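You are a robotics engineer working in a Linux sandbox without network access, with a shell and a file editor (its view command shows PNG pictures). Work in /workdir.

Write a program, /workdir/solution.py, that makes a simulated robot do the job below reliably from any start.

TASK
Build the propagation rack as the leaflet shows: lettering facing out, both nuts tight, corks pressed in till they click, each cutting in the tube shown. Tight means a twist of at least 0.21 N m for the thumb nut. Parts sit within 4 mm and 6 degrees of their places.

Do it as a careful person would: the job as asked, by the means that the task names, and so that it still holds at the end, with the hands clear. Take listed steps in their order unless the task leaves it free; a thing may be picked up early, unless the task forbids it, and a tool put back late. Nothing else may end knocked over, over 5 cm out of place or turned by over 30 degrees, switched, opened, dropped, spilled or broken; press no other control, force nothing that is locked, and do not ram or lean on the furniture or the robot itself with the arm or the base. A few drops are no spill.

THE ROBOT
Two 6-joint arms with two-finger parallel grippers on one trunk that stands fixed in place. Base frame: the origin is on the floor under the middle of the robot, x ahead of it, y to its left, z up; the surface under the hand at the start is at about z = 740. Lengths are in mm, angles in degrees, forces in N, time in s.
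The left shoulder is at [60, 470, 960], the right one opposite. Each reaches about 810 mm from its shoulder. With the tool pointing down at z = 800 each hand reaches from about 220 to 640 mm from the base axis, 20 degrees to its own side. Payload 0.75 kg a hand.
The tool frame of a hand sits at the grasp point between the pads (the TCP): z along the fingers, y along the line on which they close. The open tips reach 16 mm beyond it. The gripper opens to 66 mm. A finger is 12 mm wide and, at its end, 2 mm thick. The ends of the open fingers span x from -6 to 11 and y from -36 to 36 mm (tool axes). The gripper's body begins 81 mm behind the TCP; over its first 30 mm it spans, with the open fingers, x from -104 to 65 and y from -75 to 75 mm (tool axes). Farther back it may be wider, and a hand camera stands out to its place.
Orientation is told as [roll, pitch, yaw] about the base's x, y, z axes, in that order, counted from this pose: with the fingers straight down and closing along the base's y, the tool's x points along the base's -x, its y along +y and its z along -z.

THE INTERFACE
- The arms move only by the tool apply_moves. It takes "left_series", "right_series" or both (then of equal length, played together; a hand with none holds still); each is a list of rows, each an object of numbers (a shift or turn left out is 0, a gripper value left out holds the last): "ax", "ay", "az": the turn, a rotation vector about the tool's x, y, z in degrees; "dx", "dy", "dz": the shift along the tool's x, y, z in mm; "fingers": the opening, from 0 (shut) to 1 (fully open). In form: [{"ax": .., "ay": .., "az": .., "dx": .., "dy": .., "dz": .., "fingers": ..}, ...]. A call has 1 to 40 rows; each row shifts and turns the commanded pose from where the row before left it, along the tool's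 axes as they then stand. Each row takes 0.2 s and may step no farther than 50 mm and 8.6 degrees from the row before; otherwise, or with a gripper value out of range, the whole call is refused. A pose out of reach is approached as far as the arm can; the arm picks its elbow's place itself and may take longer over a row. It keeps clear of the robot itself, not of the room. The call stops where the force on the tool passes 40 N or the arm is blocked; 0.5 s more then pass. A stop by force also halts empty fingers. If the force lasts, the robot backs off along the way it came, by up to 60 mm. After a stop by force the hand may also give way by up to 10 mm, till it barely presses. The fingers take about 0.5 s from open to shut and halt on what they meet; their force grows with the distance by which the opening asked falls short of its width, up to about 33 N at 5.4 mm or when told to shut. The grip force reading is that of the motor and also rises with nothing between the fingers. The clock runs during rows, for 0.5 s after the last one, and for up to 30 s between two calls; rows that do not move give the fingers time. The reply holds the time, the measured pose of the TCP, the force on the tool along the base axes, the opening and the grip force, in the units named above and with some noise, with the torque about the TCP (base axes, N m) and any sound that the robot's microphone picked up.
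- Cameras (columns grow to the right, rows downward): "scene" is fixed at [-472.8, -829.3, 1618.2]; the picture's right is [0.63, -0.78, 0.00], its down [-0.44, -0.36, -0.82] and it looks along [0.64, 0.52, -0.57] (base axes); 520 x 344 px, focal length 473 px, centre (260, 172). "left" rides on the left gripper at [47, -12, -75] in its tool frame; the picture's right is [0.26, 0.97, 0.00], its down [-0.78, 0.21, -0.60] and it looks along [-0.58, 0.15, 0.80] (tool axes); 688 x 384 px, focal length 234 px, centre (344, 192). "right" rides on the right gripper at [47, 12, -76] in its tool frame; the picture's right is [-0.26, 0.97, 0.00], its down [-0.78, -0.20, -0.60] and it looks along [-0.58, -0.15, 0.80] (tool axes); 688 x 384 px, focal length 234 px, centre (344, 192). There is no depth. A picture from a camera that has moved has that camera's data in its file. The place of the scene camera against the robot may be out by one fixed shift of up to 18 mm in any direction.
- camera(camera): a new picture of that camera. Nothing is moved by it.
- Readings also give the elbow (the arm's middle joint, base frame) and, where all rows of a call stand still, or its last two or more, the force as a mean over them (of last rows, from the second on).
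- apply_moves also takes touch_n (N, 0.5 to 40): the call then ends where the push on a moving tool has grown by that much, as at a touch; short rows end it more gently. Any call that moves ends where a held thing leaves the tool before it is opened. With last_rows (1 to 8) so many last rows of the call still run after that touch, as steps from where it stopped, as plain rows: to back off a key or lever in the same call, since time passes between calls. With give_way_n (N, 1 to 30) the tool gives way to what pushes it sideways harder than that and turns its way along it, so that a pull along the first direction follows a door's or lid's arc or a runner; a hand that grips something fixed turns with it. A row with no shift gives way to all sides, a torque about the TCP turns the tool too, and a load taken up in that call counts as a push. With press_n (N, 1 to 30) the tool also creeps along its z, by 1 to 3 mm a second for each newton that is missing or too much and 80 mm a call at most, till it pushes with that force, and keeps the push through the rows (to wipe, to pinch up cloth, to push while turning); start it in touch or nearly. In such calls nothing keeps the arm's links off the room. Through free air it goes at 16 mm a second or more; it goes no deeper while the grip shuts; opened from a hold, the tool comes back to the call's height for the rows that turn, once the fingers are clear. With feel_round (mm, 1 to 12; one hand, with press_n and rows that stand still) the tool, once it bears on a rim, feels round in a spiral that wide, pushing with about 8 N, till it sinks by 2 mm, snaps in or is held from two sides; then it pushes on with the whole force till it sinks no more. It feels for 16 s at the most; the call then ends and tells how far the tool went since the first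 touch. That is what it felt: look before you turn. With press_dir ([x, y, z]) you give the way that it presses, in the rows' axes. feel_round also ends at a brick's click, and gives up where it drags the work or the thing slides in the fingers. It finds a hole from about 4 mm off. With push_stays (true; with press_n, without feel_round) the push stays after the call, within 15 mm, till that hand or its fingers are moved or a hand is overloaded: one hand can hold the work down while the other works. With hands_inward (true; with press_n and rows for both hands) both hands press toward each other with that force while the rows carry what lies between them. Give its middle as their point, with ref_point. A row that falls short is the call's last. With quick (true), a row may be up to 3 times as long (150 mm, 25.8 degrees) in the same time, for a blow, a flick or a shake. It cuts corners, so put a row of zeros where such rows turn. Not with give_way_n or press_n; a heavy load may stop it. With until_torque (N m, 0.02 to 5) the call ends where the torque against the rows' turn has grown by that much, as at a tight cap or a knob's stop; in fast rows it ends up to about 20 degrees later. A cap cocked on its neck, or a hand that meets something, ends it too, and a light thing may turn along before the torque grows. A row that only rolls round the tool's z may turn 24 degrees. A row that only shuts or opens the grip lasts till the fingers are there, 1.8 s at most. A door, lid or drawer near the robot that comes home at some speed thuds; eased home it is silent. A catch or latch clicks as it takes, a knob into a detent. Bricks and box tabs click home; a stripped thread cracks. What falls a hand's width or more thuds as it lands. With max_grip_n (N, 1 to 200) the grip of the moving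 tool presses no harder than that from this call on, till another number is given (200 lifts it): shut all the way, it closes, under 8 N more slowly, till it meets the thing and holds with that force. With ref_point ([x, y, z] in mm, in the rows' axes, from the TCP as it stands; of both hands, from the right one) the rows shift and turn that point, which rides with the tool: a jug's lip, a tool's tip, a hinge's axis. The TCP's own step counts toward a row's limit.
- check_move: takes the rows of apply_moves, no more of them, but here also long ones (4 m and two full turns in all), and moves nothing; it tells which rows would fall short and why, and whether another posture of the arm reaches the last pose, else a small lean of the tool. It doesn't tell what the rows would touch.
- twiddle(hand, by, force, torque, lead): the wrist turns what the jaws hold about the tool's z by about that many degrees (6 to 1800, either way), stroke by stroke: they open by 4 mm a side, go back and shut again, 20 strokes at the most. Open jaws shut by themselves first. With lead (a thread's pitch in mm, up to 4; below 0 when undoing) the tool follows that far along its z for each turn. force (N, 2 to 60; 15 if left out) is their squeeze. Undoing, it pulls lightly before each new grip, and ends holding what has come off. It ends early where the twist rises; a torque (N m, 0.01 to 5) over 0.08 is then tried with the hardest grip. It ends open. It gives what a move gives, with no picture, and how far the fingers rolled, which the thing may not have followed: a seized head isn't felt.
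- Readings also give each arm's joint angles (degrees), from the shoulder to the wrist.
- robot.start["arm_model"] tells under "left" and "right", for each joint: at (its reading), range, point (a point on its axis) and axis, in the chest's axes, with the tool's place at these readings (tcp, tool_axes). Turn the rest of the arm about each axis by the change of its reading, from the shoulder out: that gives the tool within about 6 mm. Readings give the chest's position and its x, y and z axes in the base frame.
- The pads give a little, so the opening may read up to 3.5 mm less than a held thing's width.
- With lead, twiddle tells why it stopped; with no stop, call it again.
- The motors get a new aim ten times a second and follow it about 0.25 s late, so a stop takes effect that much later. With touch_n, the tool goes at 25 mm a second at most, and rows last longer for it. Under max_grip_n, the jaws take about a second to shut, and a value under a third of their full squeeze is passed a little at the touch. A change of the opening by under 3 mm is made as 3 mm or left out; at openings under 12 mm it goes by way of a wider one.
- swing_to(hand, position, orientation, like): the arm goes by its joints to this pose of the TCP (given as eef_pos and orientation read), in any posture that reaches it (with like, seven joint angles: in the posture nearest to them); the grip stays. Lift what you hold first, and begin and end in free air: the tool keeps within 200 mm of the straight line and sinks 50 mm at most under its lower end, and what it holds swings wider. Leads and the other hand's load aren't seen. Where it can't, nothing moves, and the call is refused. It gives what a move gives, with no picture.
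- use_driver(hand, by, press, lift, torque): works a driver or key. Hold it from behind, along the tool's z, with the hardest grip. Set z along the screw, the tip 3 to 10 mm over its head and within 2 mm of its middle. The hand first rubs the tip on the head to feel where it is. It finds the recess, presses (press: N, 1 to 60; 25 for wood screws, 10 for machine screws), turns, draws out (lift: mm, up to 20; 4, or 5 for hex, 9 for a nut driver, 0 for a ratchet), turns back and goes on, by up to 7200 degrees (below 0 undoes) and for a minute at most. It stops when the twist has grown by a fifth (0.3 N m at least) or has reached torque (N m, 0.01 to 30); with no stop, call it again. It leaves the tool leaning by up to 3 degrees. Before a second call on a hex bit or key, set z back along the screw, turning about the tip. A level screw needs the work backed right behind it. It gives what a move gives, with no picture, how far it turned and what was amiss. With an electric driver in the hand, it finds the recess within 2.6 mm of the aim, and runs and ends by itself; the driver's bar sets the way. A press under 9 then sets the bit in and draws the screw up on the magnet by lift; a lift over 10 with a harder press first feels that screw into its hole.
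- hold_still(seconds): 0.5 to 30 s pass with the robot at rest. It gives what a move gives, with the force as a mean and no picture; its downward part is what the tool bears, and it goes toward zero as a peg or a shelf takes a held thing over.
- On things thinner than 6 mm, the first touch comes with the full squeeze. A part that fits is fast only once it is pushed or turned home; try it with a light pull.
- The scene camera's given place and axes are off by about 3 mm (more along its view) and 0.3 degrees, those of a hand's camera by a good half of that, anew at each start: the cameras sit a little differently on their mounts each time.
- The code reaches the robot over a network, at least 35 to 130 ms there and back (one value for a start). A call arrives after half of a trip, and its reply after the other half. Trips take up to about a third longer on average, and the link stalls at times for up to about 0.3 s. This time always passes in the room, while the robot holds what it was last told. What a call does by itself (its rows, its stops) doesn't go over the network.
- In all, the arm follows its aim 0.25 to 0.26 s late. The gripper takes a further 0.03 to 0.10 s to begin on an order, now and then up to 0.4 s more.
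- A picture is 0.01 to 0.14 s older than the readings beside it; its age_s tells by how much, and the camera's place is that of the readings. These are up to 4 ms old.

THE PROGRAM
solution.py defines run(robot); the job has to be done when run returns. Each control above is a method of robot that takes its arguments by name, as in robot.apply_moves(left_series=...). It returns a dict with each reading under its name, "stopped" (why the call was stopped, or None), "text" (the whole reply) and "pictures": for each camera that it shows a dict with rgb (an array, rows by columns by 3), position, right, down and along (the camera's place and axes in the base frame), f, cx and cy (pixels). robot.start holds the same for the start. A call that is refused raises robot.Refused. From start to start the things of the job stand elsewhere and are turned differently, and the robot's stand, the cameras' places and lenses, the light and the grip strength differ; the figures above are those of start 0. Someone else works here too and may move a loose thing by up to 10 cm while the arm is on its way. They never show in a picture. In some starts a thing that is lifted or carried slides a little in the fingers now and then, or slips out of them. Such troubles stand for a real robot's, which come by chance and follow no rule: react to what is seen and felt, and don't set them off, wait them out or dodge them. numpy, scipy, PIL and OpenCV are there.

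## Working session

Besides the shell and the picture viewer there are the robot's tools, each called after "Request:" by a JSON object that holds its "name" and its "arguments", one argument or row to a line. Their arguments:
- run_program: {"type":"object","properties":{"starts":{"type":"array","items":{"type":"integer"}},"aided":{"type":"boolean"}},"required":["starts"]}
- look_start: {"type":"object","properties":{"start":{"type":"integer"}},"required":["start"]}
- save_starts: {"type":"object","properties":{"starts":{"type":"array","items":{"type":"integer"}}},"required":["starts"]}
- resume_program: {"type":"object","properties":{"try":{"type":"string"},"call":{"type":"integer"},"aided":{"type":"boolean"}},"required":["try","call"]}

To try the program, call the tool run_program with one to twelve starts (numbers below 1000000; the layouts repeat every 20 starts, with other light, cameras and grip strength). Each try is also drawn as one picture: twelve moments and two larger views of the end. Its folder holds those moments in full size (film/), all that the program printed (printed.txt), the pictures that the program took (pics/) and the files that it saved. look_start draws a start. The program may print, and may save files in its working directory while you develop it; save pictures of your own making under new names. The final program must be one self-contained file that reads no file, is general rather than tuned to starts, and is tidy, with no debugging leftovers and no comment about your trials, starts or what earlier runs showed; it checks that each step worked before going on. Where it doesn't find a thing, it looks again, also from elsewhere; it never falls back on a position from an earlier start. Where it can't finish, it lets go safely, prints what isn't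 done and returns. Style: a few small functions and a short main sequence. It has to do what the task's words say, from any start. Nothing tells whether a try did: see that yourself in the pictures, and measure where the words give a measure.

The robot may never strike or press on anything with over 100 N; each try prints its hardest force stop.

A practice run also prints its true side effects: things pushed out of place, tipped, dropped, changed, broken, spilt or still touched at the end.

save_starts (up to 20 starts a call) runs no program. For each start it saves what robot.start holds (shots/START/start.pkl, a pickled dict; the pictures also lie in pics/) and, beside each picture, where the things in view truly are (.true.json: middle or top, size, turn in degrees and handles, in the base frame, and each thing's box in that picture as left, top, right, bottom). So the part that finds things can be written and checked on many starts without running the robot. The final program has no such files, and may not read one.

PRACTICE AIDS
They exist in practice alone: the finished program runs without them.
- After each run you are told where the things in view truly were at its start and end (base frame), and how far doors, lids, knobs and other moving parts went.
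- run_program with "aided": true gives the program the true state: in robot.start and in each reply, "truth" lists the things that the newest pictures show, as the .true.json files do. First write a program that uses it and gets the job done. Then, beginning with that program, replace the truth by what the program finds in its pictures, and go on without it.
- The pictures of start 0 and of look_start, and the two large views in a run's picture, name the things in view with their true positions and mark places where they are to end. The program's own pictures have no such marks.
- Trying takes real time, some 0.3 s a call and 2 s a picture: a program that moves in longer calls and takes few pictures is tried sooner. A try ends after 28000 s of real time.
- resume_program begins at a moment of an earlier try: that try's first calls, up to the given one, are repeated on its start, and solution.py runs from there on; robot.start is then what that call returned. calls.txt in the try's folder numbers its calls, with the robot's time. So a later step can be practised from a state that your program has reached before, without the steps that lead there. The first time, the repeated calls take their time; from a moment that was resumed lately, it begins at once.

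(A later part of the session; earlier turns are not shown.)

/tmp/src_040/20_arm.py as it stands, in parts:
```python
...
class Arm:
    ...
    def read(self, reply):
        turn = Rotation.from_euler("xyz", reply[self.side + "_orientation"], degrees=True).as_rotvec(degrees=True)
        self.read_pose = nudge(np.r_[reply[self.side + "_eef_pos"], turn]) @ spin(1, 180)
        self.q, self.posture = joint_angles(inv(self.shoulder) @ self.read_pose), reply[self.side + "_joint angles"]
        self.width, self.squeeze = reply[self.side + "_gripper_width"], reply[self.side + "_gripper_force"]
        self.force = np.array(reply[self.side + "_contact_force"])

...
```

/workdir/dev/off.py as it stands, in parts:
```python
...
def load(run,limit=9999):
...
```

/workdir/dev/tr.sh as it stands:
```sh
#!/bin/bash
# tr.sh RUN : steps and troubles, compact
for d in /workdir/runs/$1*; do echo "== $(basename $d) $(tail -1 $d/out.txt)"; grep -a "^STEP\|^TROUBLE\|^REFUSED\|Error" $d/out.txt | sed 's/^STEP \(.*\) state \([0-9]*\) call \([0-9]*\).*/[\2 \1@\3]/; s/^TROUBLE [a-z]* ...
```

View /workdir/runs/040_start310/film.png

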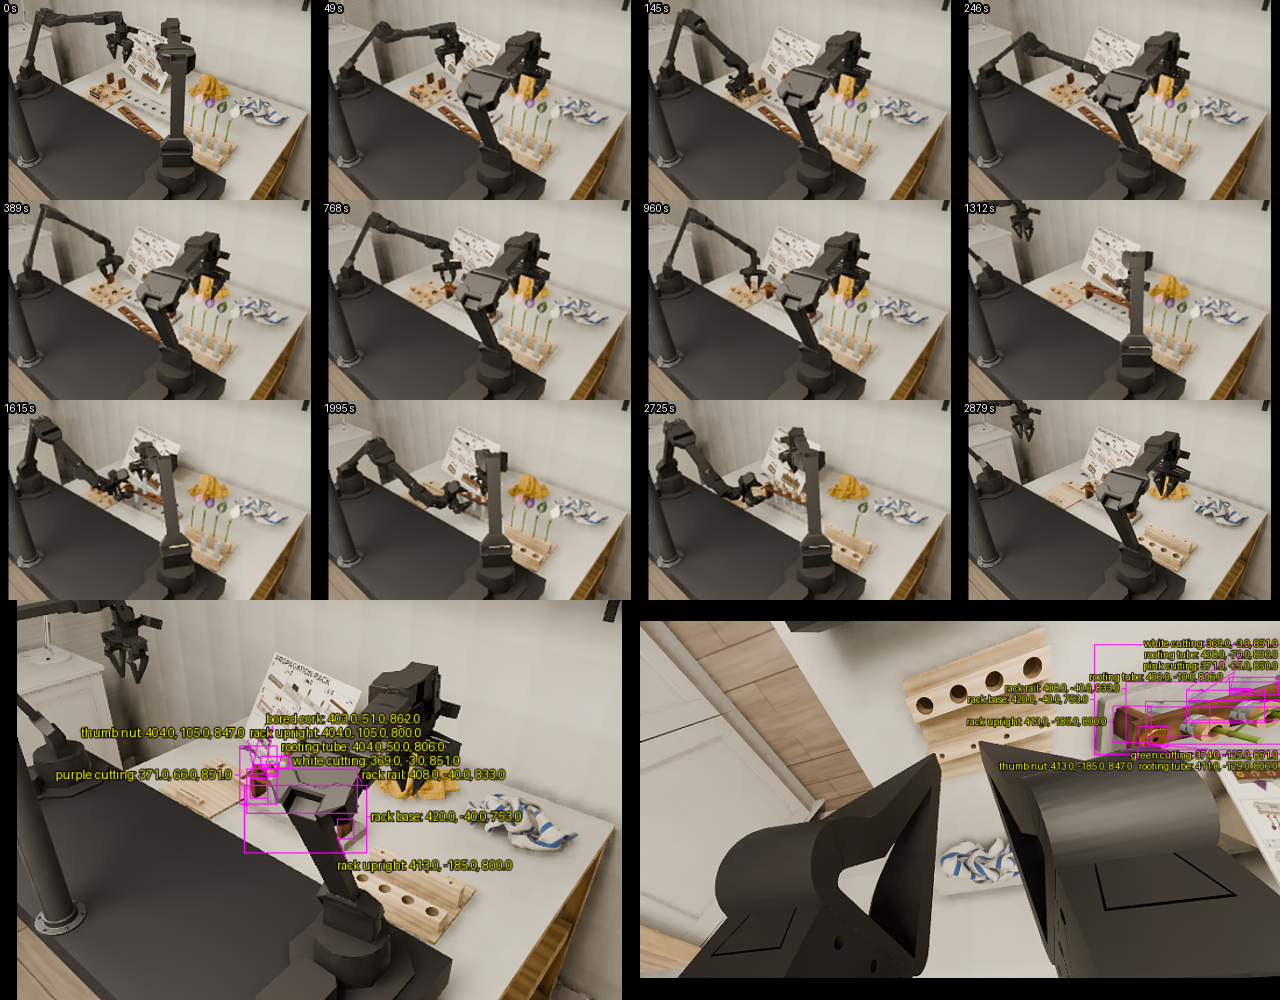

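```bash
cd /workdir; cat > dev/t_chk.py <<'E'
import sys,glob,re,pickle,numpy as np
for d in sorted(glob.glob('/workdir/runs/'+sys.argv[1]+'*')):
    T=open(d+'/out.txt',errors='replace').read(); L=pickle.load(open(d+'/rec.pkl','rb'))
    heard=[(i,r['heard']) for i,(n,k,r) in enumerate(L) if isinstance(r,dict) and r.get('heard')]
    print(d[-3:],'heard',' '.join('%d:%s'%(i,str(h)[:22]) for i,h in heard))
    for blk in re.split(r'(?m)^STEP',T)[1:]:
        if blk.startswith(' thumb nut'):
            blk=blk.split('TROUBLE')[-1]
            tw=[float(x.split()[2]) for x in re.findall(r'(?m)^    turn.*',blk)]; st=re.findall(r'(?m)^stroke (\S+) lean (\S+) height (\S+)',blk)
            print('    nut base %.2f'%np.median(tw[:12]),'last',np.array(tw[-9:]),'strokes',len(st),'arc',st[-1][0],'lean',st[-1][1],'h',st[-1][2],'total deg',sum(int(s[0]) for s in st))
E
python3 dev/t_chk.py 040
```

```text
300 heard 1294:snap 1358:snap 1422:snap 1498:snap
    nut base 0.14 last [0.11 0.14 0.12 0.11 0.13 0.11 0.35 0.4  0.47] strokes 7 arc 328 lean 0.0 h 2.16 total deg 2296
    nut base 0.13 last [0.17 0.17 0.19 0.19 0.18 0.16 0.21 0.37 0.47] strokes 19 arc 112 lean 12.0 h -0.36 total deg 2196
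303 heard 1278:snap 1351:snap 1424:snap 1494:snap
    nut base 0.15 last [0.14 0.19 0.15 0.12 0.15 0.16 0.32 0.39 0.46] strokes 7 arc 328 lean 0.0 h 0.54 total deg 2296
    nut base 0.14 last [0.16 0.21 0.34 0.38 0.37 0.29 0.3  0.41 0.44] strokes 23 arc 92 lean 12.0 h -0.14 total deg 2256
305 heard 1308:snap 1375:snap 1446:snap 1513:snap
    nut base 0.14 last [0.16 0.08 0.1  0.09 0.13 0.17 0.17 0.36 0.43] strokes 7 arc 328 lean 0.0 h 1.57 total deg 2296
    nut base 0.15 last [0.15 0.15 0.16 0.24 0.2  0.34 0.23 0.51 0.59] strokes 17 arc 132 lean 12.0 h -0.02 total deg 2216
306 heard 1385:snap 1454:snap 1520:snap 1587:snap
    nut base 0.14 last [0.11 0.14 0.19 0.18 0.14 0.17 0.16 0.38 0.43] strokes 7 arc 328 lean 0.0 h 2.18 total deg 2296
    nut base 0.10 last [0.16 0.11 0.11 0.1  0.15 0.31 0.28 0.3  0.38] strokes 22 arc 100 lean 12.0 h -0.43 total deg 2328
307 heard 1150:snap 1210:snap 1279:snap 1341:snap
    nut base 0.12 last [0.08 0.1  0.14 0.06 0.09 0.11 0.15 0.38 0.4 ] strokes 7 arc 328 lean 0.0 h 0.4 total deg 2296
    nut base 0.19 last [0.18 0.14 0.23 0.16 0.17 0.19 0.23 0.44 0.53] strokes 7 arc 328 lean 0.0 h 0.28 total deg 2296
309 heard 1150:snap 1215:snap 1287:snap 1349:snap
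    nut base 0.12 last [0.13 0.14 0.12 0.14 0.1  0.15 0.18 0.36 0.38] strokes 7 arc 328 lean 0.0 h 0.63 total deg 2296
    nut base 0.13 last [0.16 0.17 0.15 0.17 0.21 0.25 0.35 0.37 0.41] strokes 6 arc 328 lean 0.0 h 0.14 total deg 1968
310 heard 1076:snap 1144:snap 1212:snap 1278:snap
    nut base 0.10 last [0.1  0.14 0.23 0.16 0.2  0.21 0.3  0.37 0.37] strokes 7 arc 328 lean 0.0 h -0.13 total deg 2296
    nut base 0.13 last [0.19 0.19 0.16 0.12 0.12 0.14 0.28 0.36 0.53] strokes 7 arc 328 lean 0.0 h -0.22 total deg 2296
312 heard 1134:snap 1207:snap 1279:snap 1346:snap
    nut base 0.14 last [0.18 0.2  0.19 0.16 0.19 0.17 0.36 0.38 0.44] strokes 7 arc 328 lean 0.0 h 0.68 total deg 2296
    nut base 0.11 last [0.13 0.13 0.13 0.13 0.13 0.12 0.29 0.37 0.37] strokes 7 arc 240 lean 0.0 h 0.05 total deg 2124
314 heard 1195:snap 1266:snap 1329:snap 1393:snap
    nut base 0.11 last [0.12 0.13 0.11 0.15 0.12 0.11 0.17 0.49 0.56] strokes 7 arc 328 lean 0.0 h 0.31 total deg 2296
    nut base 0.14 last [0.06 0.07 0.1  0.17 0.14 0.11 0.16 0.48 0.48] strokes 19 arc 116 lean 12.0 h 1.4 total deg 2280
318 heard 1048:snap 1119:snap 1190:snap 1257:snap
    nut base 0.14 last [0.13 0.12 0.12 0.12 0.12 0.34 0.3  0.41 0.45] strokes 7 arc 328 lean 0.0 h 1.71 total deg 2296
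    nut base 0.13 last [0.13 0.15 0.09 0.14 0.16 0.22 0.21 0.4  0.56] strokes 7 arc 328 lean 0.0 h -0.81 total deg 2296
319 heard 1316:snap 1379:snap 1447:snap 1515:snap
    nut base 0.17 last [0.17 0.2  0.12 0.12 0.12 0.22 0.3  0.45 0.45] strokes 13 arc 176 lean 12.0 h 0.53 total deg 2288
    nut base 0.13 last [0.14 0.13 0.15 0.1  0.16 0.23 0.38 0.37 0.51] strokes 19 arc 124 lean 12.0 h -0.53 total deg 2284
334 heard 1206:snap 1325:snap 1394:snap 1458:snap
    nut base 0.14 last [0.12 0.08 0.09 0.11 0.15 0.28 0.34 0.4  0.45] strokes 7 arc 328 lean 0.0 h -0.04 total deg 2296
    nut base 0.18 last [0.19 0.12 0.13 0.11 0.13 0.06 0.14 0.51 0.53] strokes 18 arc 120 lean 12.0 h 0.32 total deg 2208
```

```bash
cd /workdir; f(){ awk "/^STEP.* state $2 call/{f=1;print;next} /^STEP/{f=0} f" runs/$1/out.txt; }; echo 307; f 040_start307 6 | grep -av "^     \|^    stop\|together" | awk '/TROUBLE/{t=NR} {l[NR]=$0} END{for(i=t-14;i<t+14;i++) print l[i]}' | cut -c1-170; echo 309;  f 040_start309 6 | grep -av "^    stop" | awk '/TROUBLE/{t=NR} {l[NR]=$0} END{for(i=t-26;i<t+10;i++) print l[i]}' | cut -c1-170; echo 34;  f 038_start34 6 | grep -av "^    stop" | awk '/TROUBLE/{t=NR} {l[NR]=$0} END{for(i=t-16;i<t+8;i++) print l[i]}' | cut -c1-170
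```

```text
307









STEP thumb nut state 6 call 575 t 1060
  plan thumb nut 7.84 4.5
take thumb nut left lean 0.1 width 30.0
    settled 50.96 [-1.26 -0.23  0.    0.17 -0.16  0.03]
  shut [ 2.06  0.95  1.64 -0.14  0.74 -0.08] 29.0
TROUBLE thumb nut the left arm was stopped: stopped in row 4 (left hand): the held thing left the tool; the commanded pose is now the measured one
fit thumb nut [384.32 167.44 748.41] 0.9 0.05 138.44 [0.07]
fit thumb nut [389.82 181.62 756.52] 0.06 0.87 192.38 [0.87]
  plan thumb nut 7.93 4.56
take thumb nut left lean 0.05 width 30.0
    settled 58.82 [-1.45  0.37  0.   -0.01 -0.22 -0.26]
  shut [ 0.61  0.04 -0.38  0.09  0.18  0.13] 28.8
  slid? [-0.02  0.01  0.1  -0.01 -0.32 -0.  ] 0.55
    settled 25.14 [ 0.66 -1.25  0.    0.1   0.    0.07]
  down [-0.37  0.33 -1.13  0.19 -0.05  0.13]
  plan thumb nut 1.89 inf
take thumb nut right lean 0.18 width 30.0
    settled 48.54 [ 0.24  0.6   0.    0.11  0.04 -0.06]
  shut [ 0.22  1.   -1.17 -0.1  -0.25  0.05] 28.8
309
    settled 21.71 [-0.79 -0.54 -0.17  0.11 -0.31 -0.04]
  down [-2.38  2.9   1.82  0.68  0.56 -0.31]
  plan thumb nut 1.8 inf
  together 
     thumb nut [-2.55 -0.39 -3.05 -0.01 -0.04  0.  ] [0.44]
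take thumb nut right lean 0.85 width 30.0
    settled 53.15 [ 0.89 -0.47 -0.    0.21 -0.02  0.02]
  shut [-0.18 -0.55  2.15  0.17 -0.38  0.04] 29.0
  together 
     base [-1.58  0.23 -0.82  0.16  0.18 -0.06]
     rail [-1.14  1.5  -0.2  -0.04 -0.17 -0.11]
     upright [ 0.42  0.13 -0.12 -0.08  0.11  0.17]
     thumb nut [-1.04  0.49 -0.42  0.1   3.8  -0.06]
     shot [-0.48 -0.13  0.36 -0.07 -0.02 -0.06]
     shot [-0.09  0.28  0.93  0.06  0.04  0.08] [0.31 0.34 0.42 0.35]
  slid? [-1.18 -1.67 -2.13  0.22  0.27  0.01] 0.69
    settled 22.5 [ 1.18  1.29 -0.07 -0.36  0.19  0.13]
  worked -0.3 0
    turn 20 0.17 28.6 [-6.34 11.76 -2.6 ]
  together 
     base [-0.19 -4.16  0.04  0.    0.02 -0.85]
     rail [-0.08  0.54 -0.04 -0.05 -0.25 -0.06]
     upright [-0.05  0.25  0.   -0.06 -0.01 -0.06]
     thumb nut [-0.17  0.23  0.13 -0.06 -0.04 -0.  ]
     shot [ 0.3  -0.37 -0.14  0.01 -0.01  0.02] [-0.05 -0.08  0.04 -0.17]
  on rack thumb nut [ 0.08 -0.02  0.13 -0.07 -0.03 -3.87]
TROUBLE thumb nut the thumb nut is not where it was
fit thumb nut [ 464.25 -163.48  850.69] 0.03 0.81 181.06 [0.65]
  plan thumb nut 1.57 inf
  together 
     thumb nut [ 0.7  -0.8   0.5   0.05 -0.    0.  ] [0.38]
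take thumb nut right lean 0.02 width 30.0
    settled 49.6 [ 0.58 -0.96 -0.    0.03 -0.07 -0.03]
  shut [-0.66 -0.7  -1.13  0.19 -0.31  0.02] 29.0
  together 
     base [-3.9  -0.67  0.39 -0.07 -0.04 -0.57]
34










STEP thumb nut state 6 call 501 t 916
  plan thumb nut 6.9 4.5
  together 
     thumb nut [0. 0. 0. 0. 0. 0.] [-0.37]
  together 
     thumb nut [0. 0. 0. 0. 0. 0.] [-0.37]
TROUBLE thumb nut the thumb nut is not where it was
fit thumb nut [486.55 308.28 756.77] 0.33 0.02 195.99 [0.01]
fit thumb nut [477.81 373.12 757.28] 0.01 0.72 193.16 [0.72]
  plan thumb nut 7.13 4.68
  together 
     thumb nut [-0.16 -0.09 -0.49  0.    0.01  0.  ] [0.2]
  together 
     thumb nut [-0.15 -0.08 -0.52 -0.    0.01  0.  ] [0.21]
```

```bash
cd /workdir; f(){ awk "/^STEP.* state $2 call/{f=1;print;next} /^STEP/{f=0} f" runs/$1/out.txt; }; f 040_start309 6 | awk '/TROUBLE/{t=NR} {l[NR]=$0} END{for(i=t-18;i<t-7;i++) print l[i]}' | cut -c1-170; cat dev/t_rec.py; python3 dev/t_rec.py 040_start309 600 632 right; ls runs/040_start309/snap | sed -n 14,26p
```

```text
  slid? [-1.18 -1.67 -2.13  0.22  0.27  0.01] 0.69
    settled 22.5 [ 1.18  1.29 -0.07 -0.36  0.19  0.13]
    stop 23.0 [ 0.73 -0.97 -1.63] 0.13
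    stop 17.0 [ 0.91 -0.55  0.26] 0.17
    stop 12.0 [-0.09 -0.41  1.89] -0.03
    stop 9.0 [-0.74 -0.83  0.2 ] -0.13
    stop 6.5 [-0.32 -0.63  0.39] -0.11
    stop 2.89 [ 0.19  0.29 -0.2 ] 0.0
    stop -1.31 [-0.13  0.41  1.01] 0.01
  worked -0.3 0
    turn 20 0.17 28.6 [-6.34 11.76 -2.6 ]
import sys,pickle,numpy as np
sys.path.insert(0,'/workdir/dev'); from sol import *
np.set_printoptions(precision=2,suppress=True,linewidth=200)
L=pickle.load(open('/workdir/runs/%s/rec.pkl'%sys.argv[1],'rb')); a,b=int(sys.argv[2]),int(sys.argv[3]); side=sys.argv[4]
for i in range(a,b):
    n,k,r=L[i]
    if not isinstance(r,dict) or side+'_eef_pos' not in r: print(i,n); continue
    rows=k.get(side+'_series')
    print(i,n,len(rows) if rows else '-',np.array([sum(x.get(c,0) for x in rows) for c in('dx','dy','dz')]) if rows else '', 't',r['time'],np.array(r[side+'_eef_pos']),np.array(r[side+'_joint angles']),np.array(r[side+'_contact_force']),r['stopped'])
600 apply_moves -  t 1194.6 [ 467.8 -170.   886.7] [ 36.9  34.1   0.   73.1  -1.5  72.2 -83.2] [-1.  -0.5  0.9] None
601 hold_still -  t 1195.7 [ 467.8 -170.1  886.6] [ 36.9  34.1   0.   73.1  -1.5  72.2 -83.3] [-2.  -0.6  0.6] None
602 camera
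603 swing_to -  t 1197.4 [ 469.6 -169.5  885.3] [ 35.4  34.8   0.   72.2   2.3  72.8 -85.9] [-11.1  -6.2  -0.9] None
604 apply_moves 4 [-1.64  2.9   3.95] t 1198.9 [ 470.6 -168.7  884.2] [ 35.4  34.8   0.   72.4   2.4  72.1 -85.9] [3.1 2.1 1.3] None
605 apply_moves 5 [-0.31  0.1   5.23] t 1200.5 [ 470.7 -168.3  880.1] [ 35.4  34.9   0.   73.    2.4  71.1 -85.9] [1.7 0.8 3.9] None
606 apply_moves 4 [-0.17  0.26  5.16] t 1202.0 [ 469.8 -168.2  876.7] [ 35.4  35.1   0.   73.3   2.7  70.7 -86.3] [1.1 1.3 2.8] None
607 apply_moves 4 [ 0.05 -0.11  3.95] t 1203.4 [ 469.2 -168.6  872. ] [ 35.4  35.4   0.   73.8   2.7  70.1 -86.3] [1.3 1.4 2. ] None
608 apply_moves 4 [-0.03 -0.47  2.6 ] t 1204.9 [ 469.6 -168.4  869.7] [ 35.4  35.6   0.   73.9   2.7  69.7 -86.4] [1.3 0.8 2.1] None
609 apply_moves 4 [ 0.02 -0.24  3.81] t 1206.3 [ 470.1 -167.5  865.5] [ 35.4  36.    0.   74.    2.8  69.2 -86.4] [0.3 0.8 2.1] None
610 apply_moves 4 [0.25 0.1  4.2 ] t 1207.8 [ 469.8 -167.4  862.5] [ 35.4  36.2   0.   74.3   2.9  68.6 -86.4] [0.8 0.9 5.2] None
611 apply_moves 15 [-0.57  0.56  3.31] t 1211.5 [ 463.7 -156.1  860.5] [37.7 33.9  0.  78.9  0.4 62.1 -4.4] [-0.2  2.7  5.5] None
612 apply_moves 2 [0 0 0] t 1212.7 [ 468.2 -163.6  858.3] [36.9 34.1  0.  79.  -0.1 62.  -4.4] [0.6 1.6 2.5] None
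613 apply_moves 10 [ -7.38  -1.17 -66.22] t 1215.4 [ 464.4 -167.1  906.3] [36.9 30.   0.  76.3 -0.1 69.1 -4.4] [-1.1 -0.6 -5.6] None
614 hold_still -  t 1216.5 [ 464.6 -166.9  906.8] [36.9 30.   0.  76.3 -0.1 69.1 -4.4] [ 0.3 -0.1 -5.3] None
615 camera
616 hold_still -  t 1217.9 [ 464.6 -166.7  907.3] [36.9 30.   0.  76.2 -0.1 69.2 -4.4] [ 0.4  0.1 -4.8] None
617 camera
618 apply_moves -  t 1223.0 [ 465.2 -166.3  908.9] [36.9 29.9  0.  76.1 -0.1 69.2 -4.3] [ 1.4  0.9 -3.5] None
619 apply_moves 2 [0 0 0] t 1224.3 [ 465.2 -166.2  909.2] [36.9 29.8  0.  76.1 -0.1 69.2 -4.3] [ 5.6  4.1 -2.8] None
620 apply_moves 10 [ 15.84 -12.53 -40.84] t 1227.1 [ 455.  -192.1  958.3] [34.4 25.5  0.  73.6  1.9 79.9 16.9] [-9.8 -6.9 -2.8] None
621 hold_still -  t 1228.3 [ 455.2 -192.   958.4] [34.3 25.5  0.  73.5  1.9 79.9 16.9] [-10.1  -6.2  -2.4] None
622 camera
623 apply_moves 12 [68.11 48.36 -5.46] t 1231.6 [ 387.7 -143.3  930.2] [ 60.8  21.9   0.   94.1 -43.1  68.   94.4] [ 3.1  6.1 -2.5] None
624 hold_still -  t 1232.7 [ 387.6 -143.3  930.3] [ 60.8  21.9   0.   94.1 -43.1  68.   94.4] [ 3.5  5.7 -3. ] None
625 camera
626 apply_moves 19 [-52.32  38.15  -3.09] t 1237.4 [ 472.7 -181.5  958.4] [ 28.1  33.5   0.   62.   17.7  88.7 116.2] [-11.9  -7.2  -3.2] None
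627 hold_still -  t 1238.6 [ 472.8 -181.5  958.5] [ 28.   33.5   0.   62.   17.7  88.7 116.2] [-10.9  -5.1  -2.6] None
628 camera
629 apply_moves 28 [ 25.76 -77.09 -59.13] t 1245.1 [ 422.9 -291.   965.9] [ 13.    0.1   0.  115.2  37.   50.3 -58.1] [ 7.3  1.7 -1. ] None
630 hold_still -  t 1246.2 [ 422.8 -291.1  965.9] [ 13.    0.1   0.  115.3  37.   50.3 -58.1] [ 6.1  2.2 -1.4] None
631 camera
014_up_rail.png
015_seated_rail.png
016_take_thumb_nut.png
017_up_thumb_nut.png
018_seated_thumb_nut.png
019_take_thumb_nut.png
020_take_thumb_nut.png
021_up_thumb_nut.png
022_amiss_thumb_nut.png
023_closer_thumb_nut.png
024_take_thumb_nut.png
025_up_thumb_nut.png
026_seated_thumb_nut.png
```

```bash
cd /workdir; ls; wc -l src/*.py; ls runs | tail -15; dev/tr.sh 040 2>/dev/null | head -120
```

```text
cases
dev
keep
pics
runs
shots
solution.py
src
start0
up.py
v
   100 src/00_head.py
    91 src/10_solids.py
   115 src/15_shapes.py
   221 src/20_arm.py
   149 src/30_calib.py
   159 src/40_fit.py
   131 src/45_world.py
   200 src/50_find.py
    52 src/55_survey.py
   120 src/56_all.py
   192 src/60_plan.py
   162 src/70_handle.py
   119 src/80_build.py
    86 src/85_nuts.py
    26 src/86_corks.py
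   121 src/90_main.py
  2044 total
039_start223
039_start226
039_start230
040_start300
040_start303
040_start305
040_start306
040_start307
040_start309
040_start310
040_start312
040_start314
040_start318
040_start319
040_start334
== 040_start300 cpu 202.8 calls 1786
 [1 plate@164] [2 upright@214] [3 upright@286] [4 rail@335] [5 nut@384] [6 nut@570] [7 tube@936] [8 tube@1012] [9 tube@1073] [10 tube@1135] !tube does not go in [11 cork@1233] [12 cork@1296] [13 cork@1360] [14 cork@1424] [15 green@1500] [16 pink@1601] [17 white@1662] [18 purple@1722]
== 040_start303 cpu 133.0 calls 1744
 [1 plate@77] [2 upright@122] [3 upright@196] [4 rail@262] [5 nut@313] [6 nut@524] [7 tube@958] [8 tube@1026] [9 tube@1086] [10 tube@1147] [11 cork@1209] [12 cork@1280] [13 cork@1353] [14 cork@1426] [15 green@1496] [16 pink@1559] [17 white@1619] [18 purple@1682]
== 040_start305 cpu 167.4 calls 1763
 [1 plate@91] [2 upright@136] [3 upright@232] [4 rail@277] [5 nut@324] [6 nut@523] [7 tube@898] [8 tube@960] [9 tube@1023] [10 tube@1081] [11 cork@1141] !cork lost !cork does not go in [12 cork@1310] [13 cork@1377] [14 cork@1448] [15 green@1515] [16 pink@1578] [17 white@1641] [18 purple@1699]
== 040_start306 cpu 153.4 calls 1863
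 [1 plate@90] [2 upright@134] [3 upright@207] [4 rail@252] !right arm was stopped: the held thing left the tool [5 nut@326] [6 nut@488] [7 tube@912] !tube does not go in x3 [8 tube@1139] [9 tube@1199] [10 tube@1261] [11 cork@1321] [12 cork@1387] [13 cork@1456] [14 cork@1522] [15 green@1589] [16 pink@1654] [17 white@1714] [18 purple@1795]
== 040_start307 cpu 192.9 calls 1596
 [1 plate@77] [2 upright@122] !upright does not go in x2 [3 upright@267] [4 rail@314] [5 nut@365] [6 nut@575] !left arm was stopped: the held thing left the tool [7 tube@844] [8 tube@901] [9 tube@960] [10 tube@1024] [11 cork@1088] [12 cork@1152] [13 cork@1212] [14 cork@1281] [15 green@1343] [16 pink@1404] [17 white@1468] [18 purple@1532]
== 040_start309 cpu 137.0 calls 1625
 [1 plate@91] [2 upright@156] [3 upright@228] [4 rail@293] [5 nut@343] [6 nut@548] !nut lost [7 tube@841] [8 tube@901] [9 tube@963] [10 tube@1029] [11 cork@1090] [12 cork@1152] [13 cork@1217] [14 cork@1289] [15 green@1351] [16 pink@1432] [17 white@1501] [18 purple@1562]
== 040_start310 cpu 172.0 calls 1540
 [1 plate@77] [2 upright@121] [3 upright@205] [4 rail@252] [5 nut@298] [6 nut@514] [7 tube@769] [8 tube@830] [9 tube@890] [10 tube@952] [11 cork@1013] [12 cork@1078] [13 cork@1146] [14 cork@1214] [15 purple@1280] [16 white@1341] [17 pink@1415] [18 green@1475]
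== 040_start312 cpu 147.2 calls 1629
 [1 plate@90] [2 upright@133] [3 upright@210] [4 rail@254] [5 nut@299] [6 nut@516] [7 tube@755] [8 tube@823] [9 tube@884] [10 tube@953] !tube does not go in [11 cork@1069] [12 cork@1136] [13 cork@1209] [14 cork@1281] [15 green@1348] [16 pink@1410] [17 white@1477] [18 purple@1565]
== 040_start314 cpu 129.4 calls 1682
 [1 plate@89] [2 upright@132] [3 upright@217] [4 rail@261] [5 nut@307] [6 nut@519] [7 tube@882] [8 tube@944] [9 tube@1006] [10 tube@1069] [11 cork@1133] [12 cork@1197] [13 cork@1268] [14 cork@1331] [15 pink@1395] [16 white@1455] [17 purple@1515] [18 green@1576] !green lost
== 040_start318 cpu 138.1 calls 1508
 [1 plate@77] [2 upright@131] [3 upright@203] [4 rail@249] [5 nut@294] [6 nut@479] [7 tube@733] [8 tube@797] [9 tube@863] [10 tube@924] [11 cork@984] [12 cork@1050] [13 cork@1121] [14 cork@1192] [15 green@1259] [16 pink@1322] [17 white@1382] [18 purple@1442]
== 040_start319 cpu 129.9 calls 1762
 [1 plate@77] [2 upright@123] !right arm finds no clear way [3 upright@220] [4 rail@292] [5 nut@339] [6 nut@609] [7 tube@994] [8 tube@1053] [9 tube@1115] [10 tube@1175] [11 cork@1235] [12 cork@1318] [13 cork@1381] [14 cork@1449] [15 green@1517] [16 pink@1576] [17 white@1635] [18 purple@1697]
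== 040_start334 cpu 124.1 calls 1763
 [1 plate@89] [2 upright@140] [3 upright@215] [4 rail@260] [5 nut@309] [6 nut@537] [7 tube@901] [8 tube@958] [9 tube@1018] [10 tube@1077] [11 cork@1138] [12 cork@1208] !cork does not click [13 cork@1327] [14 cork@1396] [15 pink@1460] [16 white@1532] [17 purple@1593] [18 green@1655] !green lost
```

```bash
cd /workdir; cat src/00_head.py src/20_arm.py
```

```text
"""Builds the propagation rack with two arms and their hand cameras.

The arms are first calibrated from a round of pictures.  Every part has a small 3D model that is
fitted to the edges in the pictures: before it is picked, in the hand, and again where it ends.
Lengths are in mm, angles in degrees, and a pose is a 4x4 matrix in the robot's base frame.
"""
import itertools

import cv2
import numpy as np
from numpy.linalg import inv, norm
from scipy import ndimage
from scipy.optimize import linear_sum_assignment
from scipy.spatial import ConvexHull
from scipy.spatial.distance import cdist
from scipy.spatial.transform import Rotation

TABLE = 740.0
X, Y, Z = np.eye(3)
RANDOM = np.random.default_rng(0)


class Trouble(Exception):
    """A step did not work."""


class Hopeless(Exception):
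    """There is no use in trying again."""


# ---------------------------------------------------------------- poses

def shift(x=0.0, y=0.0, z=0.0):
    pose = np.eye(4)
    pose[:3, 3] = x, y, z
    return pose


def spin(axis, angle):
    """Turns about axis 0, 1 or 2, one for each angle given."""
    angle = np.radians(angle)
    pose = np.tile(np.eye(4), np.shape(angle) + (1, 1))
    i, j = (axis + 1) % 3, (axis + 2) % 3
    pose[..., i, i] = pose[..., j, j] = np.cos(angle)
    pose[..., j, i], pose[..., i, j] = np.sin(angle), -np.sin(angle)
    return pose


def nudge(step):
    """The pose made of a shift (step[:3]) and a rotation vector (step[3:])."""
    pose = shift(*step[:3])
    pose[:3, :3] = cv2.Rodrigues(np.radians(np.asarray(step[3:], float)))[0]
    return pose


def step_between(a, b):
    """The shift and rotation vector, in the axes of a, that lead from a to b."""
    change = inv(a) @ b
    return np.r_[change[:3, 3], Rotation.from_matrix(change[:3, :3]).as_rotvec(degrees=True)]


def adjoint(pose):
    """The matrix that turns a small step in this frame into the same motion as seen from outside it."""
    turn = pose[:3, :3]
    return np.block([[turn, np.radians(np.cross(pose[:3, 3], turn.T)).T], [0 * turn, turn]])


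def put(pose, points):
    """Points given in a frame, as seen from outside it."""
    return np.asarray(points, float) @ np.swapaxes(pose[..., :3, :3], -1, -2) + (
        pose[:3, 3] if pose.ndim == 2 else pose[..., None, :3, 3])


def unit(vectors):
    return vectors / np.maximum(norm(vectors, axis=-1, keepdims=True), 1e-9)


def frame(origin, z_axis, x_hint=X):
    """The pose at origin with this z axis and its x axis as near to x_hint as can be."""
    z = unit(np.asarray(z_axis, float))
    y = unit(np.cross(z, np.asarray(x_hint) + [1e-4, 2e-4, 3e-4]))
    pose = shift(*origin)
    pose[:3, :3] = np.c_[np.cross(y, z), y, z]
    return pose


def tilt(pose):
    """How far the z axis leans from straight up."""
    return np.degrees(np.arccos(np.clip(pose[..., 2, 2], -1, 1)))


def heading(vector):
    return np.degrees(np.arctan2(vector[..., 1], vector[..., 0]))


def pointing(at, yaw=0.0, lean=0.0, roll=0.0):
    """A tool pose: the fingers point down and lean by `lean` toward the heading `yaw`."""
    return shift(*at) @ spin(2, yaw) @ spin(1, 180 - lean) @ spin(0, roll)


# ---------------------------------------------------------------- the arms

UPPER_ARM, FOREARM, HAND_LENGTH = np.array([59.55, 0, 300]), 300.0, 199.7
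JOINT_LOW = np.array([-170, -95, 30, -168, 10, -170])     # the elbow and the wrist stay bent
JOINT_HIGH = np.array([170, 68, 165, 168, 122, 170])
UPPER_BALLS = np.vstack([balls((0, 0, 0, 70), (0, 0, 300, 42), 6), [[60, 0, 300, 42]]])
FORE_BALLS = balls((0, 0, 60, 34), (0, 0, 270, 38), 6)
OPENING, CAMERA_PLACE = 66.0, (47.2, -12.5, -75.4)     # the left camera; the right one mirrors it


def link_poses(q):
    """Upper arm, forearm and tool, seen from the shoulder."""
    upper = spin(2, q[..., 0]) @ spin(1, q[..., 1])
    fore = upper @ shift(*UPPER_ARM) @ spin(1, q[..., 2])
    wrist = fore @ shift(z=FOREARM) @ spin(2, q[..., 3]) @ spin(1, q[..., 4])
    return upper, fore, wrist @ shift(z=HAND_LENGTH) @ spin(2, q[..., 5])


def joint_angles(tool):
    """The joints that give this tool pose, seen from the shoulder; NaN if it is too far."""
    wrist = tool[..., :3, 3] - HAND_LENGTH * tool[..., :3, 2]
    upper, crank = norm(UPPER_ARM), np.arctan2(UPPER_ARM[0], UPPER_ARM[2])
    cos = ((wrist ** 2).sum(-1) - upper ** 2 - FOREARM ** 2) / (2 * upper * FOREARM)
    bend = np.arccos(np.where(abs(cos) <= 1, cos, np.nan))
    shoulder = (np.arctan2(norm(wrist[..., :2], axis=-1), wrist[..., 2]) - crank
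                - np.arctan2(FOREARM * np.sin(bend), upper + FOREARM * cos))
    waist, shoulder, elbow = heading(wrist), np.degrees(shoulder), np.degrees(bend + crank)
    rest = spin(1, -shoulder - elbow) @ spin(2, -waist) @ tool
    return np.stack([waist, shoulder, elbow, heading(rest[..., :3, 2]), tilt(rest),
                     heading(rest[..., 2, :2] * [-1, 1])], -1)


def lead(q, way):
    """How far the joints' aims must lead, against gravity and friction, when they turn that way."""
    reach = norm(put(link_poses(q)[1], [0, 0, FOREARM])[:2]) / 600
    fore, roll, bend = np.radians([q[1] + q[2], q[3], q[4]])
    sag = [0, -1.51 * reach, -.47, .6 * np.sin(fore) * np.sin(bend) * np.sin(roll),
           -.31 * (np.cos(fore) * np.sin(bend) + np.sin(fore) * np.cos(bend) * np.cos(roll)), 0]
    return sag + np.tanh(way / 0.25) * [.26, .87 * reach, .32, .08, .08, .2]


class Arm:
    """One arm.  Joint angles are as read; poses are true ones, by the calibration in `errors`."""

    def __init__(self, robot, side):
        self.robot, self.side = robot, side
        self.shoulder = shift(*robot.start["chest position"]) @ shift(*robot.start["arm_model"][side]["point"][1])
        self.errors = np.zeros((3, 6))    # of the shoulder's pose, the joints and the camera's pose
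        self.read(robot.start)
        self.aim = self.read_pose
        picture = robot.start["pictures"][side]
        self.mount = inv(self.read_pose) @ frame(picture["position"], picture["along"], picture["right"])
        self.mount[:3, 3] = np.multiply(CAMERA_PLACE, [1, np.sign(self.shoulder[1, 3]), 1])
        self.other = self.held = None
        self.clicks = 0

    def read(self, reply):
        turn = Rotation.from_euler("xyz", reply[self.side + "_orientation"], degrees=True).as_rotvec(degrees=True)
        self.read_pose = nudge(np.r_[reply[self.side + "_eef_pos"], turn]) @ spin(1, 180)
        self.q, self.posture = joint_angles(inv(self.shoulder) @ self.read_pose), reply[self.side + "_joint angles"]
        self.width, self.squeeze = reply[self.side + "_gripper_width"], reply[self.side + "_gripper_force"]
        self.force = np.array(reply[self.side + "_contact_force"])

    def order(self, control, **options):
        """Calls one of the robot's controls and keeps both arms' readings up to date."""
        reply = getattr(self.robot, control)(**options)
        self.read(reply)
        self.other.read(reply)
        self.clicks += any(sound in str(reply.get("heard")) for sound in ("snap", "click"))
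        return reply

    def links(self, q):
        return [self.shoulder @ nudge(self.errors[0]) @ link for link in link_poses(q + self.errors[1])]

    def tool(self, q=None):
        return self.links(self.q if q is None else q)[2]

    def camera(self, q):
        return self.tool(q) @ self.mount @ nudge(self.errors[2])

    def solve(self, tool, slack=0):
        """The joints for these tool poses; NaN where they are out of range."""
        q = joint_angles(inv(self.shoulder @ nudge(self.errors[0])) @ tool) - self.errors[1]
        return np.where(((q > JOINT_LOW - slack) & (q < JOINT_HIGH + slack)).all(-1, keepdims=True), q, np.nan)

    def reach(self, tool):
        q = self.solve(tool, 8)
        if np.isnan(q).any():
            raise Trouble("the %s arm cannot reach there" % self.side)
        return q

    def body(self, q, width=None, load=True):
        """The spheres that stand for the arm and what it holds."""
        upper, fore, tool = self.links(q)
        parts = [(upper, UPPER_BALLS), (fore, FORE_BALLS), (tool, hand_balls(self.width if width is None else width))]
        if self.held and load:
            parts.append((tool @ self.held.grip, self.held.shape.balls()))
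        return np.concatenate([carried(pose, spheres) for pose, spheres in parts], -2)

    def rows_along(self, path):
        rows = []
        for goal in self.shoulder @ link_poses(np.array(path))[2]:
            rows.append(dict(zip(("dx", "dy", "dz", "ax", "ay", "az"), step_between(self.aim, goal).tolist())))
            self.aim = goal
        return rows

    def ease_to(self, aim):
        start = joint_angles(inv(self.shoulder) @ self.aim)
        self.move(self.rows_along(np.linspace(start, aim, int(abs(aim - start).max() * 1.3) + 4)[1:]) + [{}])

    def send(self, rows, **options):
        """Plays the rows; gives the last reply."""
        for first in range(0, len(rows), 40):
            reply = self.order("apply_moves", **{self.side + "_series": rows[first:first + 40]}, **options)
            if reply["stopped"]:
                self.aim = self.read_pose
                break
        return reply

    def move(self, rows):
        reply = self.send(rows)
        if reply["stopped"]:
            raise Trouble("the %s arm was stopped: %s" % (self.side, reply["stopped"]))
        return reply

    def settle(self, goal):
        """Makes a small move with an aim that is given outright, since rows let the aim drift."""
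        aim = goal + lead(goal, goal - self.q)
        pose = self.shoulder @ link_poses(aim)[2]
        angles = Rotation.from_matrix((pose @ spin(1, 180))[:3, :3]).as_euler("xyz", degrees=True)
        try:
            reply = self.order("swing_to", hand=self.side, position=pose[:3, 3].tolist(), orientation=angles.tolist(),
                               like=list(self.posture))
        except self.robot.Refused:
            return self.ease_to(aim)
        self.aim = self.read_pose if reply["stopped"] else pose

    def travel(self, *goals, pace=1.0):
        """Goes straight by the joints from goal to goal, starting and ending gently."""
        rows = []
        for before, goal in zip((self.q,) + goals, goals):
            start = joint_angles(inv(self.shoulder) @ self.aim)
            for count in itertools.count(2):
                share = np.linspace(0, 1, count + 1)
                path = start + np.outer((share + (1 - np.cos(np.pi * share)) / 2) / 2, goal + lead(goal, goal - before) - start)
                poses = link_poses(path)[2]
                steps = inv(poses[:-1]) @ poses[1:]
                turns = Rotation.from_matrix(steps[:, :3, :3]).magnitude()
                if norm(steps[:, :3, 3], axis=1).max() < 48 * pace and np.degrees(turns.max()) < 8.3 * pace:
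                    break
            rows += self.rows_along(path[1:]) + [{}]
        self.move(rows + [{}])

    def glide(self, goal, stride=6.0):
        """Moves the tool along a straight line, as far as the arm can follow it."""
        step = step_between(self.tool(), goal)
        count = int(max(norm(step[:3]) / stride, norm(step[3:]) / 4)) + 1
        path = self.solve(np.array([self.tool() @ nudge(step * share) for share in np.linspace(0, 1, count + 1)[1:]]), 7)
        path = path[np.logical_and.accumulate(np.isfinite(path[:, 0]))]
        if len(path):
            self.move(self.rows_along([q + lead(q, (q - before) * count) for before, q in zip([self.q, *path], path)]) + [{}])

    def open_to(self, width):
        self.send([{"fingers": min(width / OPENING, 1.0)}, {}])

    def shut(self, force):
        self.send([{"fingers": 0.0}, {}, {}], max_grip_n=force)


class Approach:
    """Brings a tool to its goal along a line, step by step.  The large joints never turn back, since
    their friction would throw the tool aside: the wrist brings a point of the tool back to the line."""

    def __init__(self, arm, goal, line, point=(0, 0, 0), breadth=15.0):
        self.arm, self.goal, self.line, self.point, self.breadth = arm, goal, line, point, breadth
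        self.fix = np.zeros(6)      # a step about the wrist that makes up for what has been seen to go amiss
        arm.settle(arm.reach(shift(*-self.left() * line) @ goal))
        note("    settled", self.left(), step_between(shift(*-self.left() * line) @ goal, arm.tool()))

    def left(self):
        return (put(self.goal, self.point) - put(self.arm.tool(), self.point)) @ self.line

    def aim_for(self, tool, source):
        """The joints' aims that bring the tool to this pose, coming along the line from near the source."""
        wrist = shift(*put(tool, [0, 0, -HAND_LENGTH]))
        fix = wrist @ nudge(self.fix) @ inv(wrist)
        q = self.arm.reach(fix @ tool)
        return q + lead(q, q - self.arm.reach(shift(*-12 * self.line) @ fix @ source))

    def step(self, left, gain=0.5, in_touch=False, wander=0.0):
        """Goes to this distance from the goal and learns from where the tool ends."""
        arm, line, tool = self.arm, self.line, shift(*-left * self.line) @ self.goal
        arm.ease_to(self.aim_for(tool, tool))
        miss = put(arm.tool(), self.point) - put(tool, self.point)
        twist = np.radians(tool[:3, :3] @ step_between(tool, arm.tool())[3:]) @ line
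        across, lever = np.eye(3) - np.outer(line, line), tool[:3, :3] @ np.add(self.point, [0, 0, HAND_LENGTH])
        effect = np.vstack([across @ np.cross(np.eye(3), lever).T, self.breadth * line, 30 * across])
        wanted = np.r_[RANDOM.normal(0, wander, 4) - np.r_[across @ miss, self.breadth * twist], 0, 0, 0]
        turn = np.linalg.lstsq(effect, wanted, rcond=None)[0]
        sunk = (np.cross(turn, lever) + miss * (not in_touch)) @ line
        self.fix += gain * np.r_[-sunk * line, np.degrees(turn)]
        note("    stop", left, miss, np.degrees(twist))

    def push(self, force, until=lambda: False):
        """Leans on what the tool touches, harder and harder up to this force, and eases off again."""
        arm, start = self.arm, self.left()
        touch = self.aim_for(*[shift(*-start * self.line) @ self.goal] * 2)
        for depth in np.arange(4, 2.5 * force, 3.5):
            self.step(start - depth, 0.6, True)
            note("   push", depth, arm.force, self.left())
            if until() or -arm.force @ self.line > force or norm(arm.force) > 36 or self.left() < start - 8:
                break
        arm.ease_to(touch)

    def through(self, *stops):
        """Goes from stop to stop, unless something is in the way; tells whether it got there."""
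        for left in stops:
            self.step(left)
            if self.left() > left + 8:
                return False
        return True
```

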